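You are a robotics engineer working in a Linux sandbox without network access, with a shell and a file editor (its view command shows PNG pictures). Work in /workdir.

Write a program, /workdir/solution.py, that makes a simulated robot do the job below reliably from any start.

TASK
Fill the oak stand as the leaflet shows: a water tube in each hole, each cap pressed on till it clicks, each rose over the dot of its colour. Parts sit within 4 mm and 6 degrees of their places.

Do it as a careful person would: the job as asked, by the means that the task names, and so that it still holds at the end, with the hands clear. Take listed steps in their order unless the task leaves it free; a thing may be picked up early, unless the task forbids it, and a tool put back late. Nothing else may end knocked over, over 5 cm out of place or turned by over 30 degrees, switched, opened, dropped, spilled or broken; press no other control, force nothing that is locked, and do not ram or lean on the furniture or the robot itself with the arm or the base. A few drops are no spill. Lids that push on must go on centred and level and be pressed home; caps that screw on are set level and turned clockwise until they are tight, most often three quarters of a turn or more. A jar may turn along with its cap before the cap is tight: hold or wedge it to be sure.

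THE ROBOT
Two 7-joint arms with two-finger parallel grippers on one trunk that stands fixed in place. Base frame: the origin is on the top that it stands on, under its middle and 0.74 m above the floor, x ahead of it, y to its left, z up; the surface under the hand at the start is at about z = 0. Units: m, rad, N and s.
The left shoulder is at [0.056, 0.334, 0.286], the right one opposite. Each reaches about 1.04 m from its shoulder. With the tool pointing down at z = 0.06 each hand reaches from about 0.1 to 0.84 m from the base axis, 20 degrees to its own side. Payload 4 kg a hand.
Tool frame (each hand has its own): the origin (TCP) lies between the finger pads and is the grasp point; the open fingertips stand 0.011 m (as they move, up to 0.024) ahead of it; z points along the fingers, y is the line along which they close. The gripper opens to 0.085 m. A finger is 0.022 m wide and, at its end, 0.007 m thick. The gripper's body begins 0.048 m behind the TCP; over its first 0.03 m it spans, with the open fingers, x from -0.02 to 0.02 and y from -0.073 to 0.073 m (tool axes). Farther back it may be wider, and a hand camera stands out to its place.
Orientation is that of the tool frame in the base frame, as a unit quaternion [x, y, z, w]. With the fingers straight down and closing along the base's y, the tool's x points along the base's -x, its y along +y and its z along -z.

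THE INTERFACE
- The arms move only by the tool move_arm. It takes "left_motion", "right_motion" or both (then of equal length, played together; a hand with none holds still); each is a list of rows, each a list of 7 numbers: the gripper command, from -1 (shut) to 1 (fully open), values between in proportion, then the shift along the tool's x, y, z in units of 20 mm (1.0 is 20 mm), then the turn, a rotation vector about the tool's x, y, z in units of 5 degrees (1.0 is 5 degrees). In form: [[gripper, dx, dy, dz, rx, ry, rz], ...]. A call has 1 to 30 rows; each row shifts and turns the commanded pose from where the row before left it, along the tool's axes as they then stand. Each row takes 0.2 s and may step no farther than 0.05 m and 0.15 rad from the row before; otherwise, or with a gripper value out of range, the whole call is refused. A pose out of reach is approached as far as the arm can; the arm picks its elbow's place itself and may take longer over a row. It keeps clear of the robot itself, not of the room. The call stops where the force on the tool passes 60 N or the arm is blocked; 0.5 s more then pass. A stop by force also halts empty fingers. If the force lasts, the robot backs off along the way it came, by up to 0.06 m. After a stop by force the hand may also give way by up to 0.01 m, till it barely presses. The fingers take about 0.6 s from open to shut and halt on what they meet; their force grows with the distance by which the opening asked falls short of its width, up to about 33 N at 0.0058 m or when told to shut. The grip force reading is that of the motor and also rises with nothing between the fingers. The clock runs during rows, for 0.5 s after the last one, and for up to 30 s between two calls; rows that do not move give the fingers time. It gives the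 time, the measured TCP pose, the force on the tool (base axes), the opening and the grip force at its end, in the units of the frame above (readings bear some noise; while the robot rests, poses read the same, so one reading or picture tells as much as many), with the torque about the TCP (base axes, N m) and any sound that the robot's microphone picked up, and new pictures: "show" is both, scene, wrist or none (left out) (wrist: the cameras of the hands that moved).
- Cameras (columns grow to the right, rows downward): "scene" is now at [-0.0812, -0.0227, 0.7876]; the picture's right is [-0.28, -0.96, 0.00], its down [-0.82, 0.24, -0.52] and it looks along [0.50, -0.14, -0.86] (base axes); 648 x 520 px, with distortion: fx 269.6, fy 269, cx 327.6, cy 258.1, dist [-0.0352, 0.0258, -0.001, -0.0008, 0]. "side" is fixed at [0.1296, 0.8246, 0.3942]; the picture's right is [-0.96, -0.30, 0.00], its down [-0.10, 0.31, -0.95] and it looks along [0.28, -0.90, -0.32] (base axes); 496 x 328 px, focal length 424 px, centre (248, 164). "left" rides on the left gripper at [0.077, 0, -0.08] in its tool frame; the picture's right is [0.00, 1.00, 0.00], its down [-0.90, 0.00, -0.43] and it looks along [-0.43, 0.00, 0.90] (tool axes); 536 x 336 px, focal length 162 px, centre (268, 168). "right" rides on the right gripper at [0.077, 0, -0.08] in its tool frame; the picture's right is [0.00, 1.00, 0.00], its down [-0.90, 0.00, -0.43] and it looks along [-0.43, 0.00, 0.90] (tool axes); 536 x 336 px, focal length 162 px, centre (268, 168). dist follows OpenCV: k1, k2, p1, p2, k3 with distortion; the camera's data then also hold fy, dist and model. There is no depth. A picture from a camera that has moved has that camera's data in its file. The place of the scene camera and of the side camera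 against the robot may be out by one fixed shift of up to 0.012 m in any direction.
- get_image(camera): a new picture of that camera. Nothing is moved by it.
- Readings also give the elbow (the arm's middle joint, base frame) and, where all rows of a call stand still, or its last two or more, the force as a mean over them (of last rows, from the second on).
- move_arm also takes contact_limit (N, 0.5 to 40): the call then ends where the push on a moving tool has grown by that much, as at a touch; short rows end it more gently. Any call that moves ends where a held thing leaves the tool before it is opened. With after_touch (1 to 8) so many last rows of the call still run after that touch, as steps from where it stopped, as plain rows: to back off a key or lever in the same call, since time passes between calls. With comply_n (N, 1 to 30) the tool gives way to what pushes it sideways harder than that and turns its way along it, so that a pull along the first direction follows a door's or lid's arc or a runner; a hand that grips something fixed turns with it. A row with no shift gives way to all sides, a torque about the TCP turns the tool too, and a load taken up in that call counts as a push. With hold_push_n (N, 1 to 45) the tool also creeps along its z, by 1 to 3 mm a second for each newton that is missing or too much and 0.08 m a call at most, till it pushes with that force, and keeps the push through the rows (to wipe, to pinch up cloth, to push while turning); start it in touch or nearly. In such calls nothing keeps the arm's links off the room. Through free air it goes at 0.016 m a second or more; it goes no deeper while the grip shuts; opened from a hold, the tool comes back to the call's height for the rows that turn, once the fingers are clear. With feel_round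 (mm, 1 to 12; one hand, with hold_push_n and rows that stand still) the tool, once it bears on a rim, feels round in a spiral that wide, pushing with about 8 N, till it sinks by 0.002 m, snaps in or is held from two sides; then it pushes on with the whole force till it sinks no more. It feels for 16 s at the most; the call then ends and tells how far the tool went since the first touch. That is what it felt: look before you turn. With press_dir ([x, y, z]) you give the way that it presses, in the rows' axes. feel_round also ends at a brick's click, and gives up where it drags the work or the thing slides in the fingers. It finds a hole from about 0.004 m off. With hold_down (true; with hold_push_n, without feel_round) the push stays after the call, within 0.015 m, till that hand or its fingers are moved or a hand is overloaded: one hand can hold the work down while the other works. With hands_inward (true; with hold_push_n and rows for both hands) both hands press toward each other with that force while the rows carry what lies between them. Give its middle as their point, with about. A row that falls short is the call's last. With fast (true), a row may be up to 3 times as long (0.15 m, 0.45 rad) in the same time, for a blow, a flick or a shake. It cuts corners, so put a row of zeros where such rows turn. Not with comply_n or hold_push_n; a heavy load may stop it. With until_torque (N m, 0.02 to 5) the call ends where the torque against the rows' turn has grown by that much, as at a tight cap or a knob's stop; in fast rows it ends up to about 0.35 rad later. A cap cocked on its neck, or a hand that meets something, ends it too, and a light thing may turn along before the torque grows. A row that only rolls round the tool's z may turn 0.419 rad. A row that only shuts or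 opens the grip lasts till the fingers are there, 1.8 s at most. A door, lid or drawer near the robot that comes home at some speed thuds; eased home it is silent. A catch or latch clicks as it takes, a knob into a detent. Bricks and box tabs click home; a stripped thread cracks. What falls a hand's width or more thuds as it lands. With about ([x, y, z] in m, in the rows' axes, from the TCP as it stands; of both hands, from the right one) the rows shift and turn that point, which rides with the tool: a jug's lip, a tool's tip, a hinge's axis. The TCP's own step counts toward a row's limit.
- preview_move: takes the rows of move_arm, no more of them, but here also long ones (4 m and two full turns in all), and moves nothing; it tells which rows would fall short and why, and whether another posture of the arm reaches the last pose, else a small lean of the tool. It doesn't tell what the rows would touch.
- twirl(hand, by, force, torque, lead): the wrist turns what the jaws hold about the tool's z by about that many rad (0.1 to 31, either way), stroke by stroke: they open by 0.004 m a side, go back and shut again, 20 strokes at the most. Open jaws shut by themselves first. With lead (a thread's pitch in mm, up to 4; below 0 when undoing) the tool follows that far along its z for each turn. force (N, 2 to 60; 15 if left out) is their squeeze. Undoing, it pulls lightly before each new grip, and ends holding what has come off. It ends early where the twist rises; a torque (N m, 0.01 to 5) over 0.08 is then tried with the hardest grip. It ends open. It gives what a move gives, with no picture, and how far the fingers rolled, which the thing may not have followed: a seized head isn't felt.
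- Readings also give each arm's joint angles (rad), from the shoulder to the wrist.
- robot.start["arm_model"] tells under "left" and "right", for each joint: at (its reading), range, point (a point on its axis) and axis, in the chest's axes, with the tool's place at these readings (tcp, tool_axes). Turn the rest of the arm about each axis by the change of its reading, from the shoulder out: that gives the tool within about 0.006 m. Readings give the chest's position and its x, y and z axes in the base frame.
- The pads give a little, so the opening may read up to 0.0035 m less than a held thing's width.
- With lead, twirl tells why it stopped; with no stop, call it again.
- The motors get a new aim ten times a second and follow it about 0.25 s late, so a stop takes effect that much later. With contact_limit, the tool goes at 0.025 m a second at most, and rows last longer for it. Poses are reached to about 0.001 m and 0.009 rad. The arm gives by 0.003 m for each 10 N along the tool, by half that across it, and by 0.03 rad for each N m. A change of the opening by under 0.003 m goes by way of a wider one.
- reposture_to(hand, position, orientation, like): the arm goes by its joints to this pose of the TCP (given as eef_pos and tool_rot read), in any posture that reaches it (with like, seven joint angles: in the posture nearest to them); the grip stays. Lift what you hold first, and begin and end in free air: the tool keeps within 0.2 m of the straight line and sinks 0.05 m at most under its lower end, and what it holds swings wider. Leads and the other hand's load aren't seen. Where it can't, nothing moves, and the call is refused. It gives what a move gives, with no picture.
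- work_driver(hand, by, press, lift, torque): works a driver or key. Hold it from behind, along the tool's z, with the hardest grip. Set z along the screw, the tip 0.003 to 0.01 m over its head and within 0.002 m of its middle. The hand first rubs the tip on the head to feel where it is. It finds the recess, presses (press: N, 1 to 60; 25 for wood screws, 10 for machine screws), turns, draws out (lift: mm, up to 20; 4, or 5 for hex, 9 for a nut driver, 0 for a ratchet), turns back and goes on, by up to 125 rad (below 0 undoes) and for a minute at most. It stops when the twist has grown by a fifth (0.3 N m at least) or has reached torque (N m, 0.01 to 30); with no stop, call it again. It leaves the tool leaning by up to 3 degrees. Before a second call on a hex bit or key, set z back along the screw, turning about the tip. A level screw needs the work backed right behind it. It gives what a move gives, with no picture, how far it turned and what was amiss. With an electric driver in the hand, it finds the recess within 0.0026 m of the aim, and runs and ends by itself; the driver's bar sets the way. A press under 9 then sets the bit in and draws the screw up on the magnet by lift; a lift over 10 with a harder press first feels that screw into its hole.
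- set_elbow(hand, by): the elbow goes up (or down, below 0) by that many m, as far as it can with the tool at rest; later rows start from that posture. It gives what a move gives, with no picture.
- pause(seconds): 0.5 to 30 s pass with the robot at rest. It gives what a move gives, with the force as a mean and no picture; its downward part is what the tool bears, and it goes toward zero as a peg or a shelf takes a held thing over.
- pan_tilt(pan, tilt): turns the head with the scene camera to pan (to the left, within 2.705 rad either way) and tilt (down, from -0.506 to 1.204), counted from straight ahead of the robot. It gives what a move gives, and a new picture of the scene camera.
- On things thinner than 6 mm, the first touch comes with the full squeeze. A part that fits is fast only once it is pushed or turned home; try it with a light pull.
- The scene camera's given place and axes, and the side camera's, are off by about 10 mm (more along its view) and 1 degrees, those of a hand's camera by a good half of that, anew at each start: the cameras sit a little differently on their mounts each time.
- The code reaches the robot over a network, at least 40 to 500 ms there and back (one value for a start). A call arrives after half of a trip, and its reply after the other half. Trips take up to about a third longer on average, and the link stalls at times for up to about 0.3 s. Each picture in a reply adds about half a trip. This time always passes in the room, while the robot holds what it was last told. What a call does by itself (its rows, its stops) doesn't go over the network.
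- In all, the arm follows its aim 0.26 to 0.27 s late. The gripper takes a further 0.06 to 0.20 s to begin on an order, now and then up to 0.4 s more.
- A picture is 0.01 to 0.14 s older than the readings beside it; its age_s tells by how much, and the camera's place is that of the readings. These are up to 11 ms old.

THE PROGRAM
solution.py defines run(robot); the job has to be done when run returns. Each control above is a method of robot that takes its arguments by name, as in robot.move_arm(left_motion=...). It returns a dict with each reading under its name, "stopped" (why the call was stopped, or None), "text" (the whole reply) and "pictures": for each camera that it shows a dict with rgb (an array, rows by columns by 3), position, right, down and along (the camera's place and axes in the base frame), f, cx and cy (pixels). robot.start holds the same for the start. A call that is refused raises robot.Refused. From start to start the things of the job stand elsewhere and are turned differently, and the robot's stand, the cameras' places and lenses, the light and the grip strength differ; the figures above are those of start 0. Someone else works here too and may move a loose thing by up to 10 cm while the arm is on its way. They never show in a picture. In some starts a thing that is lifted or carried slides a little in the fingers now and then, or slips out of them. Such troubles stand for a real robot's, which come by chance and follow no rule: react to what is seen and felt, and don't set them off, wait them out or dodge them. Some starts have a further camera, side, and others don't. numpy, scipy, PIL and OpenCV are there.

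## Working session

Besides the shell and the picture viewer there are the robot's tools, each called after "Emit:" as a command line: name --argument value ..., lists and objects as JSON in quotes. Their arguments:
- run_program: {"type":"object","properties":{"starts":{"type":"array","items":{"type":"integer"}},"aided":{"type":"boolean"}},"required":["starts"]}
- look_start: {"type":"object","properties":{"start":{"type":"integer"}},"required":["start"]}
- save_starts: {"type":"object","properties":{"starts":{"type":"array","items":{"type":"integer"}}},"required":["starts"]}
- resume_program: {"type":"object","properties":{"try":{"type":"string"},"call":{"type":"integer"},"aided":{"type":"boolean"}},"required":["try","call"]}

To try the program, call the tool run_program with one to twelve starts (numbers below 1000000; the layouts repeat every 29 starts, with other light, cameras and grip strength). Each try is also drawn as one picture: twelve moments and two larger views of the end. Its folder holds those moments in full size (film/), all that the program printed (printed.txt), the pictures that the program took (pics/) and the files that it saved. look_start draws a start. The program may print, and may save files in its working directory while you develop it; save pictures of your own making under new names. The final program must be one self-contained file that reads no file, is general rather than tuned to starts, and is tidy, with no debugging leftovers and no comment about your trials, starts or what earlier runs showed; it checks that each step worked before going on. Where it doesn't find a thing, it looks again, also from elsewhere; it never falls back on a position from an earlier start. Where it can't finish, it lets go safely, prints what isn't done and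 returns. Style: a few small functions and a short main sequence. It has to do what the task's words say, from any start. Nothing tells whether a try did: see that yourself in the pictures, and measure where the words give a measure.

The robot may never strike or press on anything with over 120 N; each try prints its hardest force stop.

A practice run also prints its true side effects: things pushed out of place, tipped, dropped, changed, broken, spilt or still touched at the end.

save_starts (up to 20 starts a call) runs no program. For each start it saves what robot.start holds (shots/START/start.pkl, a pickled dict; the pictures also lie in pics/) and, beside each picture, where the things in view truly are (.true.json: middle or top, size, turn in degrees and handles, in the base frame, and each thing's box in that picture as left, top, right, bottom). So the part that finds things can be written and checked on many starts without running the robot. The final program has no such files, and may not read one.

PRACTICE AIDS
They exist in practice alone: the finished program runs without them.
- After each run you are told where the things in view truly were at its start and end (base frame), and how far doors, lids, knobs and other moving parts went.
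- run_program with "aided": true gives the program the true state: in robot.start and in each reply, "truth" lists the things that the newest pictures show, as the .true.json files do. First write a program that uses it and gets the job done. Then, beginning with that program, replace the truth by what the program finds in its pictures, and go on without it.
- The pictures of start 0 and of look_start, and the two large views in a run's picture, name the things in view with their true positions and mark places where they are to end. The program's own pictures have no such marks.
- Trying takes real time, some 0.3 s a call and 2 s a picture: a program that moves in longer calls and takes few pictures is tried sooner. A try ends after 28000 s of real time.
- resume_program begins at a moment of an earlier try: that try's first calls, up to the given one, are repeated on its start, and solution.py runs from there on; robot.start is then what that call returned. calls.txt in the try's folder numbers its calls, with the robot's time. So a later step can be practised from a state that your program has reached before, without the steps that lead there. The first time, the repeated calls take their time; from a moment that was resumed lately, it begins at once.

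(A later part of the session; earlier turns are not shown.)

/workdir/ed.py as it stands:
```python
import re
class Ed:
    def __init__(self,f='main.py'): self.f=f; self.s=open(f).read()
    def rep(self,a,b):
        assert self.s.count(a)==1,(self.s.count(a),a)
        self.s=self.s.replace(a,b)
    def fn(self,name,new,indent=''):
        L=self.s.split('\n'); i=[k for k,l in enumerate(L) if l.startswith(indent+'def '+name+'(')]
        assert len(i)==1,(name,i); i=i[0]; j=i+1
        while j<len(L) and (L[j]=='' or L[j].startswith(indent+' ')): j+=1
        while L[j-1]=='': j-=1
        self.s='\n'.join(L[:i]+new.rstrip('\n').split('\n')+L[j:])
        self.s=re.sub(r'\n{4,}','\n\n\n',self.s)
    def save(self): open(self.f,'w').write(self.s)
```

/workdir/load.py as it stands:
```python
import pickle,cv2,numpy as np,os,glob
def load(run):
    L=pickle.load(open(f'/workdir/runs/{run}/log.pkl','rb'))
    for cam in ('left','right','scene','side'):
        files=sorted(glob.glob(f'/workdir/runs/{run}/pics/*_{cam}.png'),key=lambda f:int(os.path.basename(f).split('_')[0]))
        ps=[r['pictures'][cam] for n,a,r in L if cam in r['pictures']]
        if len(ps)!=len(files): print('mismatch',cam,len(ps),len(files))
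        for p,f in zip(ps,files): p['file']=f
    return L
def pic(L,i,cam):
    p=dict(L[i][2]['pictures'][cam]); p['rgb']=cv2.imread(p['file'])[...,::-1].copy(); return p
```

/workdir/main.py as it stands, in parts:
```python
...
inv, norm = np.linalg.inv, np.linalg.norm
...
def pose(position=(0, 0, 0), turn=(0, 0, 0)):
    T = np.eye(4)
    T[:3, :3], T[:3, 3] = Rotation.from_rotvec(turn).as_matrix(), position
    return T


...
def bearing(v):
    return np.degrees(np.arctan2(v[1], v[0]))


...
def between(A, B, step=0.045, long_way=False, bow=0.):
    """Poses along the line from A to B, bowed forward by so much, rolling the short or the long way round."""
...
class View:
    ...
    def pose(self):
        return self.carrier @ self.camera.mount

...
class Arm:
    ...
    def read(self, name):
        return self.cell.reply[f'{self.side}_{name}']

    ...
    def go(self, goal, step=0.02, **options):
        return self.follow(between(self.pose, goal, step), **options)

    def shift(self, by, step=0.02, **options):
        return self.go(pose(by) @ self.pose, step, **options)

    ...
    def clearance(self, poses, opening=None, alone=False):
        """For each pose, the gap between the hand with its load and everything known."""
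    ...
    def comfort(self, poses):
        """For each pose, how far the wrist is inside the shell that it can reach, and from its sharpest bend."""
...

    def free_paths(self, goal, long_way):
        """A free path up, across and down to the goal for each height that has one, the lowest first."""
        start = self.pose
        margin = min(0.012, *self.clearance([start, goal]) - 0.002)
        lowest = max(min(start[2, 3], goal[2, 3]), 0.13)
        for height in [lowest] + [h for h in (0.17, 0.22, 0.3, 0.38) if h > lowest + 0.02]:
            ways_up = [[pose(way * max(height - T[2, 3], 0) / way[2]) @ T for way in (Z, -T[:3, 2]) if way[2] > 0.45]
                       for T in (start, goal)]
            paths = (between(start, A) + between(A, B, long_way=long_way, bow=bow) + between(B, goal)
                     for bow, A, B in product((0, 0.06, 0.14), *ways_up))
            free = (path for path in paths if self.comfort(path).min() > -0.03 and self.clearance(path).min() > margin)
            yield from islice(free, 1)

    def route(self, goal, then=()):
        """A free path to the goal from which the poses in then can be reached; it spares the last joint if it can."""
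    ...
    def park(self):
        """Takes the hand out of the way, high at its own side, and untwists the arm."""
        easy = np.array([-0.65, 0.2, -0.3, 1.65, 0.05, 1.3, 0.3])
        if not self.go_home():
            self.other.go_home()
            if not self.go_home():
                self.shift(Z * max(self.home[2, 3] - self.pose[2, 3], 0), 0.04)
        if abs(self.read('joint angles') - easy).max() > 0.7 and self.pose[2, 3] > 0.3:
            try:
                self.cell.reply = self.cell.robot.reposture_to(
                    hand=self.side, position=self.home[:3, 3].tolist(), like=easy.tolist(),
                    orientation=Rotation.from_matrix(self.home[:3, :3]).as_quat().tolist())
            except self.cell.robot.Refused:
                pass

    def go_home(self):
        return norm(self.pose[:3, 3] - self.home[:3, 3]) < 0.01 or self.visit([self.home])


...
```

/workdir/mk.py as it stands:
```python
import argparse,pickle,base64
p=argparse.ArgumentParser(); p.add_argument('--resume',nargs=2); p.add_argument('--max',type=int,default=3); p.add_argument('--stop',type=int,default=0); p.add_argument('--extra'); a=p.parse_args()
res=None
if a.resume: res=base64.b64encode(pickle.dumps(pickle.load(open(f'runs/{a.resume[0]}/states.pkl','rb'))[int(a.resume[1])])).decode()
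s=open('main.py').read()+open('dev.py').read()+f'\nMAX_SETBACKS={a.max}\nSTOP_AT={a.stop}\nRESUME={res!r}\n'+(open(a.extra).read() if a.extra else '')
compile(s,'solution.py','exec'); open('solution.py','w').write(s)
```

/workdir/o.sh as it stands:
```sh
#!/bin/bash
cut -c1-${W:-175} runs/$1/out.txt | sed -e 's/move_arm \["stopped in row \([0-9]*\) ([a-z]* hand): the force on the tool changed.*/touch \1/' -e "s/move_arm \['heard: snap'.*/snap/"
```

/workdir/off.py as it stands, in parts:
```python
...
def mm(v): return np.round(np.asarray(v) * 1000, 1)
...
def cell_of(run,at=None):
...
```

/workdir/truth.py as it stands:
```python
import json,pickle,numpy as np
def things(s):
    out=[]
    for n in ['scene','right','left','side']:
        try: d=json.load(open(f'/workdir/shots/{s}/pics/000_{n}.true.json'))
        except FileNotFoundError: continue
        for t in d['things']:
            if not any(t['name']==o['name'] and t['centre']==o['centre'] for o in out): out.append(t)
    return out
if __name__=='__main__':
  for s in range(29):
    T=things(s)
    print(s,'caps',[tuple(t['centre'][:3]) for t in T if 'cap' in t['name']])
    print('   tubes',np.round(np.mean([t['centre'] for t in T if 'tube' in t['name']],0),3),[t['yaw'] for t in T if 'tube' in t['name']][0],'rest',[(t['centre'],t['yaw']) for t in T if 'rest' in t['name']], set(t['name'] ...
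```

Emit:
resume_program --try "042_start341" --call 314

```text
start 341: the program ran to its end; ended at 554 s after 38 calls; force stops 0; side effects: none; picture: runs/043_start341/film.png
truly, at the start (base frame, m): water tube middle [0.334, 0.181, 0.045], turned -93.0 degrees; single rose middle [0.44, -0.523, 0.027], turned -80.0 degrees; water tube middle [0.332, 0.125, 0.045], turned -93.0 degrees; single rose middle [0.402, -0.299, 0.026], turned -73.0 degrees; water tube middle [0.329, 0.069, 0.045], turned -93.0 degrees; single rose middle [0.453, -0.596, 0.027], turned -79.0 degrees; water tube middle [0.389, 0.15, 0.045], turned -93.0 degrees; single rose middle [0.416, -0.378, 0.027], turned -82.0 degrees; water tube middle [0.386, 0.094, 0.045], turned -93.0 degrees; single rose middle [0.428, -0.45, 0.029], turned -77.0 degrees; pierced cap middle [0.34, 0.281, 0.007], turned 93.0 degrees; pierced cap middle [0.093, -0.056, 0.007], turned 85.0 degrees; pierced cap middle [0.251, 0.173, 0.007], turned 46.0 degrees; pierced cap middle [0.309, -0.115, 0.007], turned -15.0 degrees; pierced cap middle [0.476, 0.097, 0.007], turned -28.0 degrees; leaflet middle [0.616, -0.008, 0.133], turned -90.0 degrees
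truly, at the end (base frame, m): water tube middle [0.266, -0.035, 0.052], turned -92.0 degrees; single rose middle [0.44, -0.523, 0.027], turned -80.0 degrees; water tube middle [0.266, -0.181, 0.052], turned -138.0 degrees; single rose middle [0.402, -0.299, 0.026], turned -73.0 degrees; water tube middle [0.265, -0.324, 0.052], turned -121.0 degrees; single rose middle [0.453, -0.596, 0.027], turned -79.0 degrees; water tube middle [0.264, -0.109, 0.052], turned -94.0 degrees; single rose middle [0.416, -0.378, 0.027], turned -82.0 degrees; water tube middle [0.265, -0.251, 0.052], turned -109.0 degrees; single rose middle [0.428, -0.45, 0.029], turned -77.0 degrees; pierced cap middle [0.266, -0.035, 0.09], turned 95.0 degrees; pierced cap middle [0.093, -0.056, 0.007], turned 85.0 degrees; pierced cap middle [0.264, -0.109, 0.09], turned 46.0 degrees; pierced cap middle [0.309, -0.115, 0.007], turned -15.0 degrees; pierced cap middle [0.266, -0.181, 0.09], turned -72.0 degrees; cork mat middle [0.4, -0.05, 0.002], turned -90.0 degrees
```

```bash
cd /workdir && W=230 ./o.sh 043_start341
```

```text
4 start [ 263.8 -178.8  110.8] 150 [ 1.82  1.08  1.33  1.49 -1.07  1.36 -3.05] [-0.0235, -0.0318, 0.4797] up ok False home False
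5     . set_elbow ['left hand out of reach, approached as far as the arm can: row 1']
9 elbow [ 263.8 -178.8  110.8] 150 [ 1.82  1.08  1.33  1.49 -1.07  1.36 -3.05] [-0.0235, -0.0318, 0.4797] up ok False home False
10     . set_elbow ['left hand out of reach, approached as far as the arm can: row 1']
14 elbow [ 263.8 -178.8  110.8] 150 [ 1.82  1.08  1.33  1.49 -1.07  1.36 -3.05] [-0.0235, -0.0318, 0.4797] up ok False home False
17 rolled [ 263.9 -179.2  111.2] 135 [ 1.81  1.05  1.28  1.48 -1.03  1.33 -2.81] [-0.0165, -0.0318, 0.493] up ok False home True
20 rolled [ 263.6 -179.2  111.5] 120 [ 1.8   1.02  1.23  1.49 -0.99  1.29 -2.57] [-0.0121, -0.0251, 0.5034] up ok False home True
23 rolled [ 263.2 -179.3  111.2] 105 [ 1.79  1.    1.2   1.49 -0.97  1.27 -2.32] [-0.0102, -0.0193, 0.507] up ok False home True
26 rolled [ 263.6 -179.3  111.2] 90 [ 1.78  0.98  1.15  1.49 -0.92  1.23 -2.09] [-0.0038, -0.0138, 0.519] up ok False home True
27     . set_elbow ['left hand out of reach, approached as far as the arm can: row 1']
29 elbow [ 263.7 -178.8  111.1] 90 [ 1.31  0.72  0.2   1.47 -0.14  0.92 -2.65] [0.1363, 0.0587, 0.599] up ok False home True
31     . move_arm ['stops so far: 1', 'stopped in row 7 (right hand): the arm was blocked (hand on the other arm); the commanded pose is now the measured one']
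33     . move_arm ['stops so far: 2', 'stopped in row 6 (left hand): the arm was blocked (hand on the other arm); the commanded pose is now the measured one']
35     . move_arm ['stops so far: 2']
36     . reposture_to ['stops so far: 2']
38 parked [350.4 469.7 349.8] 0 [-0.51  0.03 -0.06  1.69  0.    1.42  0.45] [0.0666, 0.3394, 0.7067] up ok True home True
```

```bash
cd /workdir && grep -c "blocked" runs/0[3-4]*/out.txt | grep -v ":0"; grep -h "blocked" runs/0[3-4]*/out.txt | cut -c1-200 | head -20; python3 - <<'E'
from off import *
L=load('043_start341')
for i in range(28,39):
    n,a,r=L[i]
    if n!='preview_move': print(i,n,list(a)[:1],len(list(a.values())[0]),mm(r['left_eef_pos']),mm(r['right_eef_pos']),r['left_force'],r['right_force'],r['left_elbow'],r['right_elbow'])
    else: print(i,n,list(a)[:1],r['text'][:200])
E
```

```text
runs/043_start341/out.txt:2
31     . move_arm ['stops so far: 1', 'stopped in row 7 (right hand): the arm was blocked (hand on the other arm); the commanded pose is now the measured one']
33     . move_arm ['stops so far: 2', 'stopped in row 6 (left hand): the arm was blocked (hand on the other arm); the commanded pose is now the measured one']
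28 preview_move ['left_motion'] left hand would fall short: row 3, 4 (row 3: the arm would meet the other arm; short by 0.018 m and 0.0 rad; no clear posture reaches the last pose from here; it does with the tool turned by [0.0, -0.
29 preview_move ['left_motion'] every row is in reach
30 preview_move ['left_motion'] every row is in reach
31 move_arm ['left_motion'] 18 [271.8 -25.5 184.6] [351.7 -22.5 149.4] [0.9, -0.8, 1.9] [-2.8, 4.7, 2.2] [0.1371, 0.19, 0.6726] [0.3238, -0.1967, 0.5861]
32 preview_move ['right_motion'] every row is in reach
33 move_arm ['right_motion'] 16 [284.7 -92.3 193.9] [378.6 -76.6 191.4] [1.1, 1.4, -4.6] [1.9, 1.5, 1.1] [0.1293, 0.1707, 0.6705] [0.2591, -0.2573, 0.65]
34 preview_move ['left_motion'] every row is in reach
35 move_arm ['left_motion'] 15 [335.2 477.1 323.1] [376.4 -71.3 190.3] [-1.2, 0.0, 0.3] [0.8, 0.5, 0.1] [0.079, 0.3311, 0.7049] [0.2567, -0.2641, 0.6508]
36 reposture_to ['hand'] 4 [350.4 469.7 349.8] [376.4 -71.3 190.2] [-0.6, -0.6, -0.4] [0.8, 1.0, -0.2] [0.0666, 0.3394, 0.7067] [0.2567, -0.2641, 0.6508]
37 preview_move ['left_motion'] every row is in reach
38 preview_move ['left_motion'] every row is in reach
```

View /workdir/runs/043_start341/film.png

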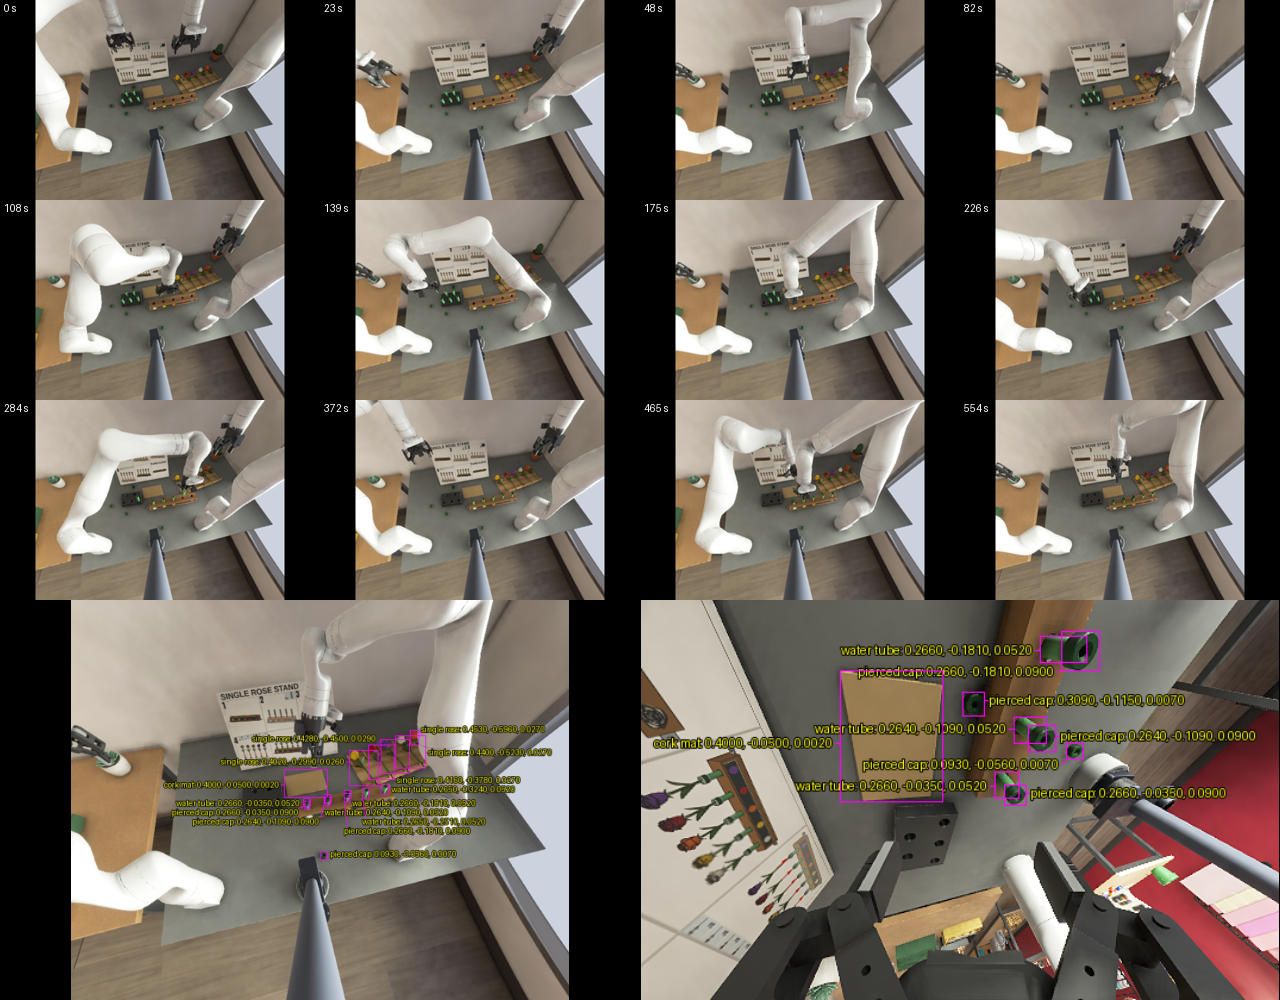

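```bash
cd /workdir && python3 - <<'E'
from off import *
L=load('043_start341')
for i in (0,24,27,31,33,35):
    n,a,r=L[i]; print(i,n,mm(r['left_eef_pos']),mm(r['right_eef_pos']),r['left_elbow'],r['right_elbow'],r['left_opening'],r['right_opening'])
    print('    ',[l for l in r['text'].split('\n') if not l.startswith(('left_','right_','chest','head'))])
cell=cell_of('042_start341',314); cell.reply=L[27][2]
class R:
    Refused=Exception
    def preview_move(s,**k): return dict(text='every row is in reach')
cell.robot=R()
arm=cell.left
print(arm.opening,arm.clearance([arm.pose,arm.home]),arm.clearance([arm.pose],alone=True))
p=arm.route(arm.home)
for T,c in zip(p,arm.clearance(p)): print(mm(T[:3,3]),round(bearing(T[:3,0])),mm(c))
print(cell.right.pose)
E
```

```text
0 start [ 263.8 -178.8  110.8] [360.2 -97.1 122. ] [-0.0235, -0.0318, 0.4797] [0.3167, -0.2179, 0.6016] 0.0481 0.0851
     ['time: 526.4', "right joints allow a turn about the tool's z of: [1.222, -6.283]"]
24 move_arm [ 263.6 -179.3  111.2] [360.3 -97.1 122. ] [-0.0038, -0.0138, 0.519] [0.3167, -0.2179, 0.6016] 0.0851 0.0851
     ['time: 537.0', "left joints allow a turn about the tool's z of: [6.283, -0.873]"]
27 set_elbow [ 263.7 -178.8  111.1] [360.3 -97.1 122.1] [0.1363, 0.0587, 0.599] [0.3167, -0.2179, 0.6016] 0.0851 0.0851
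     ['time: 540.2', 'left hand out of reach, approached as far as the arm can: row 1']
31 move_arm [271.8 -25.5 184.6] [351.7 -22.5 149.4] [0.1371, 0.19, 0.6726] [0.3238, -0.1967, 0.5861] 0.0851 0.0851
     ['time: 542.8', "left joints allow a turn about the tool's z of: [6.283, -1.745]", 'stops so far: 1', 'stopped in row 7 (right hand): the arm was blocked (hand on the other arm); the commanded pose is now the measured one']
33 move_arm [284.7 -92.3 193.9] [378.6 -76.6 191.4] [0.1293, 0.1707, 0.6705] [0.2591, -0.2573, 0.65] 0.0845 0.0851
     ['time: 544.9', "right joints allow a turn about the tool's z of: [1.571, -6.283]", 'stops so far: 2', 'stopped in row 6 (left hand): the arm was blocked (hand on the other arm); the commanded pose is now the measured one']
35 move_arm [335.2 477.1 323.1] [376.4 -71.3 190.3] [0.079, 0.3311, 0.7049] [0.2567, -0.2641, 0.6508] 0.0852 0.0851
     ['time: 549.2', "left joints allow a turn about the tool's z of: [2.443, -4.712]", 'stops so far: 2']
0.085 [-0.03  0.24] [0.03]
[ 263.7 -178.8  130. ] 90 -26.2
[ 269.1 -138.2  143.8] 84 -23.7
[274.5 -97.7 157.5] 79 -26.1
[279.9 -57.2 171.2] 73 -23.4
[285.3 -16.6 185. ] 67 -15.6
[290.7  24.  198.7] 62 9.9
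[296.1  64.5 212.5] 56 45.6
[301.5 105.1 226.2] 51 81.8
[306.8 145.6 240. ] 45 118.3
[312.2 186.1 253.7] 39 155.3
[317.6 226.7 267.5] 34 167.1
[323.  267.2 281.2] 28 171.7
[328.4 307.8 295. ] 22 176.3
[333.8 348.3 308.7] 17 187.5
[339.2 388.9 322.5] 11 199.6
[344.6 429.4 336.2] 6 216.7
[350. 470. 350.] 0 238.6
[350. 470. 350.] 0 238.6
[[-0.   -0.87 -0.5   0.36]
 [-1.    0.   -0.   -0.1 ]
 [ 0.    0.5  -0.87  0.12]
 [ 0.    0.    0.    1.  ]]
```

```bash
cd /workdir && python3 - <<'E'
from ed import Ed
e=Ed()
e.fn('free_paths','''    def is_free(self, path, ends):
        """Whether the path is in reach and clear; only over its ends may it be as tight as it is there."""
        margin = min(0.012, *self.clearance(ends) - 0.002)
        away = np.min([norm((np.array(path) - end)[:, :2, 3], axis=1) for end in ends], axis=0) > 0.05
        return self.comfort(path).min() > -0.03 and (self.clearance(path) > np.where(away, max(margin, 0), margin)).all()

    def free_paths(self, goal, long_way):
        """A free path up, across and down to the goal for each height that has one, the lowest first."""
        start = self.pose
        lowest = max(min(start[2, 3], goal[2, 3]), 0.13)
        for height in [lowest] + [h for h in (0.17, 0.22, 0.3, 0.38) if h > lowest + 0.02]:
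            ways_up = [[pose(way * max(height - T[2, 3], 0) / way[2]) @ T for way in (Z, -T[:3, 2]) if way[2] > 0.45]
                       for T in (start, goal)]
            paths = (between(start, A) + between(A, B, long_way=long_way, bow=bow) + between(B, goal)
                     for bow, A, B in product((0, 0.06, 0.14), *ways_up))
            yield from islice((path for path in paths if self.is_free(path, [start, goal])), 1)
''','    ')
e.rep('''        margin = min(0.012, *self.clearance(ends) - 0.002)
        away = np.min([norm((np.array(path) - end)[:, :2, 3], axis=1) for end in ends], axis=0) > 0.05
        return self.comfort(path).min() > -0.03 and (self.clearance(path) > np.where(away, max(margin, 0), margin)).all()
''','''        tightest = min(0.012, *self.clearance(ends) - 0.002)
        away = np.min([norm((np.array(path) - end)[:, :2, 3], axis=1) for end in ends], axis=0) > 0.05
        margins = np.where(away, max(tightest, 0), tightest)
        return self.comfort(path).min() > -0.03 and (self.clearance(path) > margins).all()
''')
e.rep('''                self.shift(Z * max(self.home[2, 3] - self.pose[2, 3], 0), 0.04)
''','''                self.go(self.pose @ pose(turn=-Z * self.sign * self.read('joint angles')[6] / 8))
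                self.shift(Z * max(self.home[2, 3] - self.pose[2, 3], 0), 0.04)
                self.go_home()
''')
e.save()
E
python3 mk.py --resume 042_start341 314 --stop 9 --max 4
```

```text
(no output)
```

Emit:
resume_program --try "042_start341" --call 314

```text
start 341: the program ran to its end; ended at 588 s after 39 calls; force stops 0; side effects: none; picture: runs/044_start341/film.png
truly, at the start (base frame, m): water tube middle [0.334, 0.181, 0.045], turned -93.0 degrees; single rose middle [0.44, -0.523, 0.027], turned -80.0 degrees; water tube middle [0.332, 0.125, 0.045], turned -93.0 degrees; single rose middle [0.402, -0.299, 0.026], turned -73.0 degrees; water tube middle [0.329, 0.069, 0.045], turned -93.0 degrees; single rose middle [0.453, -0.596, 0.027], turned -79.0 degrees; water tube middle [0.389, 0.15, 0.045], turned -93.0 degrees; single rose middle [0.416, -0.378, 0.027], turned -82.0 degrees; water tube middle [0.386, 0.094, 0.045], turned -93.0 degrees; single rose middle [0.428, -0.45, 0.029], turned -77.0 degrees; pierced cap middle [0.34, 0.281, 0.007], turned 93.0 degrees; pierced cap middle [0.093, -0.056, 0.007], turned 85.0 degrees; pierced cap middle [0.251, 0.173, 0.007], turned 46.0 degrees; pierced cap middle [0.309, -0.115, 0.007], turned -15.0 degrees; pierced cap middle [0.476, 0.097, 0.007], turned -28.0 degrees; leaflet middle [0.616, -0.008, 0.133], turned -90.0 degrees
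truly, at the end (base frame, m): water tube middle [0.266, -0.035, 0.052], turned -92.0 degrees; single rose middle [0.44, -0.523, 0.027], turned -80.0 degrees; water tube middle [0.266, -0.181, 0.052], turned -138.0 degrees; single rose middle [0.402, -0.299, 0.026], turned -73.0 degrees; water tube middle [0.265, -0.324, 0.052], turned -121.0 degrees; single rose middle [0.453, -0.596, 0.027], turned -79.0 degrees; water tube middle [0.264, -0.109, 0.052], turned -94.0 degrees; single rose middle [0.416, -0.378, 0.027], turned -82.0 degrees; water tube middle [0.265, -0.252, 0.052], turned -109.0 degrees; single rose middle [0.428, -0.45, 0.029], turned -77.0 degrees; pierced cap middle [0.266, -0.035, 0.09], turned 95.0 degrees; pierced cap middle [0.265, -0.252, 0.09], turned 68.0 degrees; pierced cap middle [0.264, -0.109, 0.09], turned 46.0 degrees; pierced cap middle [0.309, -0.115, 0.007], turned -15.0 degrees; pierced cap middle [0.266, -0.181, 0.09], turned -72.0 degrees; cork mat middle [0.4, -0.05, 0.002], turned -90.0 degrees
stopped early
```

```bash
cd /workdir && W=200 ./o.sh 044_start341; cat feas2.py | head -60
```

```text
0 STATE [2, 2, 2, 1, 1] t=526 cpu 0
15 PICK cap 3 right (15, 15) [ 87.5 -57.5   1.5] lean 0.0@0 t=556
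16   measure cap [ 92.3 -56.7   1.5] lean 0.0@0 moved [4.8 0.8 0. ] turned 0.0 [0.98] 
19   measure cap [ 92.5 -56.8   1.5] lean 0.0@0 moved [ 0.2 -0.1  0. ] turned 0.0 [0.98 0.87] 
19   hollow 1.00
23   picked 22.1 34.1
25   carried [ 269.6 -250.8  163.1] cam 180 22.3 33.6 [-0.6  0.5 -1.2  2.2  0.3  1.   2.4]
27   watch True left 30 wanted [-330.  -20.] dist 187.3 tilt 30 [ 0.4  0.9 -0.6  1.3 -0.1  1.1  0.2]
29   measure cap [ 267.7 -250.8  137.3] lean 1.9@160 moved [1.7 0.1 2.5] turned 2.2 [1.   0.58] 
29   measure tube [ 264.9 -252.5   11.4] lean 1.0@57 moved [ 0.3 -0.3 -0.6] turned 1.0 [0.79 0.98] 
29   seated tube [ 0.8  0.5 -0.6] [0.79 0.98] 
32     . snap
32   push True foot [ 0.5 -0.3 -7.3] F [1.4, -0.8, -0.2]
39   seated cap [-0.2 -0.2 -0.2] [1.] 
39   hollow 1.67
39   is_seated True 
39 STATE [2, 2, 2, 2, 1] t=588 cpu 2
from lay import *
import sys,main
def follow(self,path,**k):
    T=path[-1]; r=dict(self.cell.reply); q=list(r[self.side+'_joint angles']); q[6]=np.radians(wrap(self.last_joint(T)))
    r[self.side+'_eef_pos']=T[:3,3]; r[self.side+'_tool_rot']=Rotation.from_matrix(T[:3,:3]).as_quat(); r[self.side+'_opening']=self.opening; r[self.side+'_joint angles']=q
    self.cell.reply=r; return True
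Arm.follow=follow; Arm.can_follow=lambda s,p:True
Arm.park=lambda s: follow(s,[s.home]) if s.go_home() else (NOTE.append('nohome-'+s.side),follow(s,[s.home]))
main.holding=lambda a,k:True
for s in map(int,sys.argv[1:]) if sys.argv[1:] else range(29):
    cell=cell_for(s); NOTE=[]; cell.attempt=0; cell.loose.sort(key=lambda x:-x[1][1,3])
    for a in cell.arms: follow(a,[a.home])
    for step,kind in enumerate(STEPS):
        items=[x for x in cell.loose if x[0] is kind]
        if kind is ROSE: items.sort(key=lambda x:x[2])
        for hole,it in enumerate(items):
            cell.tried=[]; cell.loose=[x for x in cell.loose if x is not it]; part=it[1]; tag=f'{kind.name}{hole}{np.rint(middle(kind,part)[:2]*1000).astype(int).tolist()}'
            try:
                G=grips(cell,kind,part,hole)
                arm,roll,tilt=approach(cell,kind,part,hole); tag+=f'{arm.side[0]}({roll},{tilt})'
                if G.index((arm,roll,tilt))>3: NOTE.append(tag+f' option {G.index((arm,roll,tilt))}')
                eye=(arm.pose@arm.camera.mount)[:3,3]; el=angle(eye-middle(kind,part),Z)
                if kind is CAP and el>20: NOTE.append(tag+f' oblique {el:.0f}')
                arm.opening=kind.opening; hand=grip_pose(kind,part,roll,tilt)
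                if not arm.visit([pose(Z*r)@hand for r in (0.035,0.06)],-0.003): raise Setback('near')
                hold=inv(hand)@part; arm.load=[(kind,hold)]; follow(arm,[pose(Z*0.06)@hand])
                carry(arm,kind,hole,hold)
                if len(observers(arm,kind,hold,0))<2: NOTE.append(tag+' no observer')
                follow(arm,[pose(Z*(0.05-HOVER-kind.entry+kind.seat))@arm.pose])
            except Setback as e: NOTE.append(f'{tag} !!{e}')
            for a in cell.arms: a.load=[]; a.opening=0.085
            cell.filled[hole]+=1
    print(s,np.rint(cell.stand[:2,3]*1000).astype(int),'; '.join(NOTE),flush=True)
```

```bash
cd /workdir && export OMP_NUM_THREADS=1; nproc; (timeout 550 python3 feas2.py $(seq 0 14) > f1.txt 2>&1 &  timeout 550 python3 feas2.py $(seq 15 28) > f2.txt 2>&1; wait); cat f1.txt f2.txt; python3 mk.py --max 14
```

```text
1
0 [216 -78] 
1 [219  18] 
2 [265 -32] 
3 [268 -25] 
4 [215 -82] 
5 [265 -32] 
6 [ 209 -129] 
7 [ 267 -132] 
8 [108 -78] cap0[63, 401]l(270,-45) oblique 46; nohome-left
9 [ 166 -129] 
10 [ 215 -130] 
11 [ 266 -128] 
12 [ 266 -131] 
13 [269 -31] 
14 [ 265 -129] 
15 [269  20] 
16 [ 213 -131] 
17 [ 265 -132] 
18 [ 266 -130] 
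19 [213 -33] cap4[535, -148]l(30,0) oblique 23
20 [ 167 -181] 
21 [110 -72] 
22 [ 264 -176] 
23 [266 -32] 
24 [268 -32] 
25 [ 265 -129] 
26 [ 166 -178] 
27 [267 -82] 
28 [ 265 -129] 
```

```bash
cd /workdir && tail -4 solution.py | cut -c1-100
```

```text
MAX_SETBACKS=14
STOP_AT=0
RESUME=None
```

Emit:
run_program --starts '[295,297,300,303,308,314]'

```text
start 295: the program ran to its end; ended at 914 s after 552 calls; force stops 0; side effects: none; picture: runs/045_start295/film.png
truly, at the start (base frame, m): water tube middle [0.182, 0.351, 0.045], turned -74.0 degrees; single rose middle [0.405, -0.332, 0.027], turned -109.0 degrees; water tube middle [0.197, 0.297, 0.045], turned -74.0 degrees; single rose middle [0.478, -0.117, 0.026], turned -102.0 degrees; water tube middle [0.213, 0.244, 0.045], turned -74.0 degrees; single rose middle [0.38, -0.402, 0.027], turned -107.0 degrees; water tube middle [0.244, 0.34, 0.045], turned -74.0 degrees; single rose middle [0.452, -0.193, 0.027], turned -110.0 degrees; water tube middle [0.259, 0.286, 0.045], turned -74.0 degrees; single rose middle [0.429, -0.262, 0.029], turned -105.0 degrees; pierced cap middle [0.35, 0.375, 0.007], turned 3.0 degrees; pierced cap middle [0.49, 0.179, 0.009], turned 145.0 degrees; pierced cap middle [0.477, 0.006, 0.007], turned 74.0 degrees; pierced cap middle [0.454, 0.071, 0.011], turned -112.0 degrees; pierced cap middle [0.402, 0.29, 0.007], turned -65.0 degrees; leaflet middle [0.619, 0.18, 0.133], turned -90.0 degrees
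truly, at the end (base frame, m): water tube middle [0.266, 0.114, 0.052], turned -27.0 degrees; single rose middle [0.266, 0.115, 0.111], turned 51.0 degrees; water tube middle [0.265, -0.029, 0.052], turned -27.0 degrees; single rose middle [0.267, 0.043, 0.11], turned -1.0 degrees; water tube middle [0.265, -0.173, 0.052], turned -68.0 degrees; single rose middle [0.266, -0.03, 0.11], turned 23.0 degrees; water tube middle [0.265, 0.042, 0.052], turned -110.0 degrees; single rose middle [0.266, -0.103, 0.11], turned 53.0 degrees; water tube middle [0.265, -0.102, 0.052], turned -69.0 degrees; single rose middle [0.268, -0.174, 0.111], turned -8.0 degrees; pierced cap middle [0.266, 0.114, 0.09], turned 48.0 degrees; pierced cap middle [0.265, -0.03, 0.09], turned 149.0 degrees; pierced cap middle [0.265, -0.173, 0.09], turned 65.0 degrees; pierced cap middle [0.265, -0.102, 0.09], turned -112.0 degrees; pierced cap middle [0.265, 0.042, 0.09], turned -114.0 degrees; tube block middle [0.224, 0.305, 0.015], turned -74.0 degrees

start 297: the program ran to its end; ended at 1259 s after 730 calls; force stops 0; side effects: none; picture: runs/045_start297/film.png
truly, at the start (base frame, m): water tube middle [0.176, 0.286, 0.045], turned -57.0 degrees; single rose middle [0.47, -0.444, 0.027], turned -88.0 degrees; water tube middle [0.206, 0.239, 0.045], turned -57.0 degrees; single rose middle [0.461, -0.217, 0.026], turned -81.0 degrees; water tube middle [0.236, 0.192, 0.045], turned -57.0 degrees; single rose middle [0.472, -0.518, 0.027], turned -86.0 degrees; water tube middle [0.238, 0.293, 0.045], turned -57.0 degrees; single rose middle [0.465, -0.297, 0.027], turned -89.0 degrees; water tube middle [0.268, 0.245, 0.045], turned -57.0 degrees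; single rose middle [0.467, -0.37, 0.029], turned -84.0 degrees; pierced cap middle [0.467, -0.09, 0.007], turned -177.0 degrees; pierced cap middle [0.316, -0.023, 0.007], turned 73.0 degrees; pierced cap middle [0.421, -0.113, 0.007], turned 20.0 degrees; pierced cap middle [0.392, 0.142, 0.009], turned 0.0 degrees; pierced cap middle [0.398, 0.244, 0.007], turned 50.0 degrees; stem rest middle [0.474, -0.37, 0.018], turned -88.0 degrees
truly, at the end (base frame, m): water tube middle [0.266, -0.057, 0.052], turned -27.0 degrees; single rose middle [0.266, 0.015, 0.111], turned 41.0 degrees; water tube middle [0.264, -0.202, 0.052], turned -43.0 degrees; single rose middle [0.268, -0.057, 0.11], turned -1.0 degrees; water tube middle [0.264, -0.274, 0.052], turned -79.0 degrees; single rose middle [0.266, -0.13, 0.11], turned 25.0 degrees; water tube middle [0.266, 0.014, 0.052], turned 20.0 degrees; single rose middle [0.263, -0.203, 0.11], turned 46.0 degrees; water tube middle [0.265, -0.129, 0.052], turned -63.0 degrees; single rose middle [0.267, -0.277, 0.11], turned -28.0 degrees; pierced cap middle [0.265, -0.129, 0.09], turned -176.0 degrees; pierced cap middle [0.264, -0.274, 0.09], turned -128.0 degrees; pierced cap middle [0.264, -0.202, 0.09], turned 22.0 degrees; pierced cap middle [0.266, -0.057, 0.09], turned -4.0 degrees; pierced cap middle [0.266, 0.014, 0.09], turned 51.0 degrees; stem rest middle [0.474, -0.37, 0.018], turned -88.0 degrees
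hole 3: the cap did not come up
hole 1: the rose did not get to the stand
hole 1: there is no room at the rose
hole 1: the rose did not come up
hole 1: the rose did not come up

start 300: the program ran to its end; ended at 869 s after 539 calls; force stops 0; side effects: none; picture: runs/045_start300/film.png
truly, at the start (base frame, m): water tube middle [0.301, 0.273, 0.045], turned -124.0 degrees; single rose middle [0.358, -0.415, 0.027], turned -92.0 degrees; water tube middle [0.269, 0.227, 0.045], turned -124.0 degrees; single rose middle [0.368, -0.189, 0.026], turned -86.0 degrees; water tube middle [0.238, 0.18, 0.045], turned -124.0 degrees; single rose middle [0.354, -0.489, 0.027], turned -91.0 degrees; water tube middle [0.331, 0.218, 0.045], turned -124.0 degrees; single rose middle [0.364, -0.269, 0.027], turned -94.0 degrees; water tube middle [0.3, 0.172, 0.045], turned -124.0 degrees; single rose middle [0.361, -0.341, 0.029], turned -89.0 degrees; pierced cap middle [0.433, 0.185, 0.007], turned -21.0 degrees; pierced cap middle [0.438, 0.096, 0.007], turned 68.0 degrees; pierced cap middle [0.544, -0.306, 0.007], turned 173.0 degrees; pierced cap middle [0.367, -0.118, 0.007], turned -110.0 degrees; pierced cap middle [0.205, 0.079, 0.008], turned -7.0 degrees; leaflet middle [0.569, 0.08, 0.133], turned -90.0 degrees
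truly, at the end (base frame, m): water tube middle [0.215, 0.015, 0.052], turned -125.0 degrees; single rose middle [0.214, 0.014, 0.111], turned 41.0 degrees; water tube middle [0.215, -0.059, 0.052], turned -123.0 degrees; single rose middle [0.218, -0.061, 0.11], turned 3.0 degrees; water tube middle [0.214, -0.202, 0.052], turned -140.0 degrees; single rose middle [0.216, -0.13, 0.11], turned 21.0 degrees; water tube middle [0.215, -0.13, 0.052], turned -156.0 degrees; single rose middle [0.214, -0.203, 0.11], turned 53.0 degrees; water tube middle [0.215, -0.274, 0.052], turned -109.0 degrees; single rose middle [0.217, -0.275, 0.111], turned -23.0 degrees; pierced cap middle [0.215, 0.015, 0.09], turned -25.0 degrees; pierced cap middle [0.216, -0.06, 0.09], turned 67.0 degrees; pierced cap middle [0.215, -0.274, 0.09], turned -128.0 degrees; pierced cap middle [0.214, -0.202, 0.09], turned -156.0 degrees; pierced cap middle [0.215, -0.13, 0.09], turned 81.0 degrees; stem rest middle [0.368, -0.341, 0.018], turned -93.0 degrees

start 303: the program ran to its end; ended at 868 s after 525 calls; force stops 0; side effects: none; picture: runs/045_start303/film.png
truly, at the start (base frame, m): water tube middle [0.339, 0.375, 0.045], turned -64.0 degrees; single rose middle [0.474, -0.351, 0.027], turned -81.0 degrees; water tube middle [0.363, 0.325, 0.045], turned -64.0 degrees; single rose middle [0.44, -0.127, 0.026], turned -75.0 degrees; water tube middle [0.388, 0.274, 0.045], turned -64.0 degrees; single rose middle [0.485, -0.425, 0.027], turned -80.0 degrees; water tube middle [0.401, 0.374, 0.045], turned -64.0 degrees; single rose middle [0.453, -0.206, 0.027], turned -83.0 degrees; water tube middle [0.426, 0.324, 0.045], turned -64.0 degrees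; single rose middle [0.463, -0.278, 0.029], turned -78.0 degrees; pierced cap middle [0.421, 0.029, 0.007], turned 108.0 degrees; pierced cap middle [0.216, -0.083, 0.007], turned -86.0 degrees; pierced cap middle [0.183, 0.149, 0.007], turned 119.0 degrees; pierced cap middle [0.398, 0.203, 0.011], turned 123.0 degrees; pierced cap middle [0.443, 0.215, 0.011], turned 1.0 degrees; tube block middle [0.388, 0.337, 0.015], turned -64.0 degrees
truly, at the end (base frame, m): water tube middle [0.265, 0.115, 0.052], turned -20.0 degrees; single rose middle [0.267, 0.115, 0.111], turned 47.0 degrees; water tube middle [0.265, -0.03, 0.052], turned -111.0 degrees; single rose middle [0.266, 0.041, 0.11], turned 0.0 degrees; water tube middle [0.265, -0.174, 0.052], turned -111.0 degrees; single rose middle [0.265, -0.03, 0.11], turned 21.0 degrees; water tube middle [0.265, 0.042, 0.052], turned -19.0 degrees; single rose middle [0.265, -0.103, 0.11], turned 49.0 degrees; water tube middle [0.265, -0.102, 0.052], turned -113.0 degrees; single rose middle [0.268, -0.175, 0.111], turned -2.0 degrees; pierced cap middle [0.265, -0.102, 0.09], turned 113.0 degrees; pierced cap middle [0.265, -0.174, 0.09], turned -85.0 degrees; pierced cap middle [0.265, -0.03, 0.09], turned 113.0 degrees; pierced cap middle [0.265, 0.041, 0.09], turned 157.0 degrees; pierced cap middle [0.265, 0.115, 0.09], turned 2.0 degrees; tube block middle [0.388, 0.337, 0.015], turned -64.0 degrees

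start 308: the program ran to its end; ended at 930 s after 540 calls; force stops 0; side effects: none; picture: runs/045_start308/film.png
truly, at the start (base frame, m): water tube middle [0.287, 0.292, 0.045], turned -72.0 degrees; single rose middle [0.356, -0.476, 0.027], turned -103.0 degrees; water tube middle [0.305, 0.239, 0.045], turned -72.0 degrees; single rose middle [0.407, -0.255, 0.026], turned -96.0 degrees; water tube middle [0.323, 0.186, 0.045], turned -72.0 degrees; single rose middle [0.339, -0.548, 0.027], turned -102.0 degrees; water tube middle [0.349, 0.284, 0.045], turned -72.0 degrees; single rose middle [0.389, -0.334, 0.027], turned -105.0 degrees; water tube middle [0.367, 0.23, 0.045], turned -72.0 degrees; single rose middle [0.373, -0.404, 0.029], turned -100.0 degrees; pierced cap middle [0.424, -0.055, 0.009], turned -105.0 degrees; pierced cap middle [0.464, 0.09, 0.01], turned 72.0 degrees; pierced cap middle [0.466, 0.242, 0.007], turned 9.0 degrees; pierced cap middle [0.597, -0.242, 0.007], turned 44.0 degrees; pierced cap middle [0.09, 0.084, 0.007], turned -145.0 degrees; tube block middle [0.331, 0.248, 0.015], turned -72.0 degrees
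truly, at the end (base frame, m): water tube middle [0.266, 0.015, 0.052], turned -59.0 degrees; single rose middle [0.266, 0.015, 0.111], turned 32.0 degrees; water tube middle [0.265, -0.13, 0.052], turned -58.0 degrees; single rose middle [0.264, -0.057, 0.11], turned -2.0 degrees; water tube middle [0.264, -0.273, 0.052], turned -86.0 degrees; single rose middle [0.267, -0.13, 0.11], turned 24.0 degrees; water tube middle [0.265, -0.057, 0.052], turned -84.0 degrees; single rose middle [0.267, -0.204, 0.11], turned 42.0 degrees; water tube middle [0.266, -0.202, 0.052], turned -102.0 degrees; single rose middle [0.266, -0.275, 0.111], turned -26.0 degrees; pierced cap middle [0.266, -0.202, 0.09], turned -113.0 degrees; pierced cap middle [0.265, -0.057, 0.09], turned 98.0 degrees; pierced cap middle [0.266, 0.015, 0.09], turned -35.0 degrees; pierced cap middle [0.264, -0.273, 0.09], turned 89.0 degrees; pierced cap middle [0.265, -0.13, 0.09], turned -56.0 degrees; stem rest middle [0.38, -0.406, 0.018], turned -103.0 degrees

start 314: the program ran to its end; ended at 938 s after 534 calls; force stops 0; side effects: none; picture: runs/045_start314/film.png
truly, at the start (base frame, m): water tube middle [0.311, 0.401, 0.045], turned -81.0 degrees; single rose middle [0.489, -0.36, 0.027], turned -79.0 degrees; water tube middle [0.319, 0.345, 0.045], turned -81.0 degrees; single rose middle [0.445, -0.137, 0.026], turned -72.0 degrees; water tube middle [0.327, 0.29, 0.045], turned -81.0 degrees; single rose middle [0.503, -0.433, 0.027], turned -77.0 degrees; water tube middle [0.37, 0.381, 0.045], turned -81.0 degrees; single rose middle [0.461, -0.216, 0.027], turned -80.0 degrees; water tube middle [0.379, 0.326, 0.045], turned -81.0 degrees;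 single rose middle [0.475, -0.287, 0.029], turned -75.0 degrees; pierced cap middle [0.199, 0.253, 0.007], turned -19.0 degrees; pierced cap middle [0.206, 0.15, 0.007], turned 11.0 degrees; pierced cap middle [0.34, -0.001, 0.007], turned 165.0 degrees; pierced cap middle [0.462, 0.0, 0.007], turned -24.0 degrees; pierced cap middle [0.454, 0.253, 0.007], turned -129.0 degrees; leaflet middle [0.604, 0.16, 0.133], turned -93.0 degrees
truly, at the end (base frame, m): water tube middle [0.264, 0.115, 0.052], turned -50.0 degrees; single rose middle [0.266, 0.115, 0.111], turned 46.0 degrees; water tube middle [0.265, -0.029, 0.052], turned -39.0 degrees; single rose middle [0.266, 0.041, 0.11], turned -5.0 degrees; water tube middle [0.264, -0.174, 0.052], turned -130.0 degrees; single rose middle [0.267, -0.029, 0.11], turned 23.0 degrees; water tube middle [0.265, 0.042, 0.052], turned -35.0 degrees; single rose middle [0.264, -0.105, 0.11], turned 47.0 degrees; water tube middle [0.265, -0.102, 0.052], turned -126.0 degrees; single rose middle [0.267, -0.175, 0.111], turned -6.0 degrees; pierced cap middle [0.264, 0.115, 0.09], turned 13.0 degrees; pierced cap middle [0.265, -0.029, 0.09], turned 21.0 degrees; pierced cap middle [0.264, -0.174, 0.09], turned 0.0 degrees; pierced cap middle [0.265, -0.103, 0.09], turned -38.0 degrees; pierced cap middle [0.265, 0.042, 0.09], turned -171.0 degrees; tube block middle [0.346, 0.349, 0.015], turned -81.0 degrees
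```

```bash
cd /workdir; for s in 295 297 300 303 308 314; do ./s.sh 045_start$s | grep -v "hollow\|CALIB"; grep -c snap runs/045_start$s/out.txt; done
```

```text
== 045_start295
232 PICK cap 0 left (315, 0)
262 PICK cap 1 left (45, 0)
292 PICK cap 2 right (0, 0)
306   measure cap [262.7 -28.6 138.6] lean 14.6@1 moved [-0.6 -0.5  2.1] turned 15.0 [1.   0.77] 
323 PICK cap 3 right (0, 0)
350 PICK cap 4 left (15, 0)
450 PICK rose 2 right (0, -90)
460   picked 38.9 12.4
['514 STATE [3, 3, 3, 3, 2] t=851 cpu 44']
5
== 045_start297
225 PICK cap 0 right (0, 0)
252 PICK cap 1 right (0, 0)
266   measure cap [263.8 -59.3 138. ] lean 10.9@6 moved [-0.7 -0.6  1.9] turned 10.8 [0.97 0.98] 
283 PICK cap 2 right (0, 0)
292 SETBACK the cap did not come up
318 PICK cap 2 left (0, 0)
344 PICK cap 3 left (0, 0)
372 PICK cap 4 left (165, 0)
400 PICK rose 0 right (0, -90)
409   picked 41.8 11.6
411     . heard: thud', 'stopped in row 6 (right hand): the held thing left the tool; the commanded pose is now the measured one']
411 SETBACK the rose did not get to the stand
421   is_seated False 
421 RECOUNT [2, 2, 2, 2, 2]
443 SETBACK there is no room at the rose
472 PICK rose 0 right (0, -75)
486 SETBACK the rose did not come up
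496   is_seated False 
496 RECOUNT [2, 2, 2, 2, 2]
521 PICK rose 0 right (0, -75)
535 SETBACK the rose did not come up
546   is_seated False 
546 RECOUNT [2, 2, 2, 2, 2]
571 PICK rose 0 right (0, -90)
586   measure rose [261.3  -8.8 143.2] lean 8.3@88 moved [ 3.2  1.  -0. ] turned 8.3 [1.   0.91] 
607 PICK rose 1 right (0, -90)
617   picked 40.4 13.1
637 PICK rose 2 right (0, -90)
647   picked 39.0 14.1
698 PICK rose 4 right (0, -90)
699   measure rose [ 366.5 -383.7    6. ] lean 84.1@10 moved [-0.  -7.7 10.5] turned 9.8 [0.99] 
['694 STATE [3, 3, 3, 3, 2] t=1200 cpu 146']
5
== 045_start300
97 PICK tube 1 right (0, 0)
111   measure tube [214.8 -59.8  94.5] lean 0.2@85 moved [ 0.8 -0.6 -0.8] turned 0.2 [0.99 0.48] 
233 PICK cap 0 right (0, 0)
260 PICK cap 1 right (0, 0)
286 PICK cap 2 right (270, 0)
300   measure cap [ 218.3 -130.6  134.8] lean 9.4@-178 moved [ 0.8 -0.3 -1.3] turned 9.9 [0.89 0.72] 
319 PICK cap 3 left (45, 7)
349 PICK cap 4 right (300, 30)
363   measure tube [ 215.  -274.1   11.7] lean 0.8@31 moved [ 0.3 -0.3 -0.3] turned 0.8 [0.   0.93] 
376 PICK rose 0 right (355, -90)
385   picked 42.4 13.3
412 PICK rose 1 right (0, -90)
422   picked 39.9 14.6
['502 STATE [3, 3, 3, 3, 2] t=807 cpu 45']
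5
== 045_start303
227 PICK cap 0 right (0, 0)
255 PICK cap 1 right (330, 0)
283 PICK cap 2 right (0, 7)
311 PICK cap 3 right (0, 0)
337 PICK cap 4 left (0, 0)
['489 STATE [3, 3, 3, 3, 2] t=808 cpu 42']
5
== 045_start308
227 PICK cap 0 left (45, 0)
256 PICK cap 1 right (0, 0)
270   measure cap [267.1 -58.4 143.1] lean 16.8@1 moved [ 3.5 -0.1  6.2] turned 16.8 [0.81 0.69] 
287 PICK cap 2 right (270, 0)
318 PICK cap 3 left (0, 0)
332   measure cap [ 259.3 -200.8  138.1] lean 19.7@-1 moved [-2.7  0.   1.4] turned 19.8 [1. 1.] 
349 PICK cap 4 right (315, 15)
412 PICK rose 1 right (0, -90)
422   picked 40.3 12.4
['502 STATE [3, 3, 3, 3, 2] t=864 cpu 44']
5
== 045_start314
230 PICK cap 0 right (330, 15)
257 PICK cap 1 left (45, 0)
287 PICK cap 2 right (345, 0)
316 PICK cap 3 left (15, 0)
344 PICK cap 4 left (165, 0)
['498 STATE [3, 3, 3, 3, 2] t=876 cpu 43']
5
```

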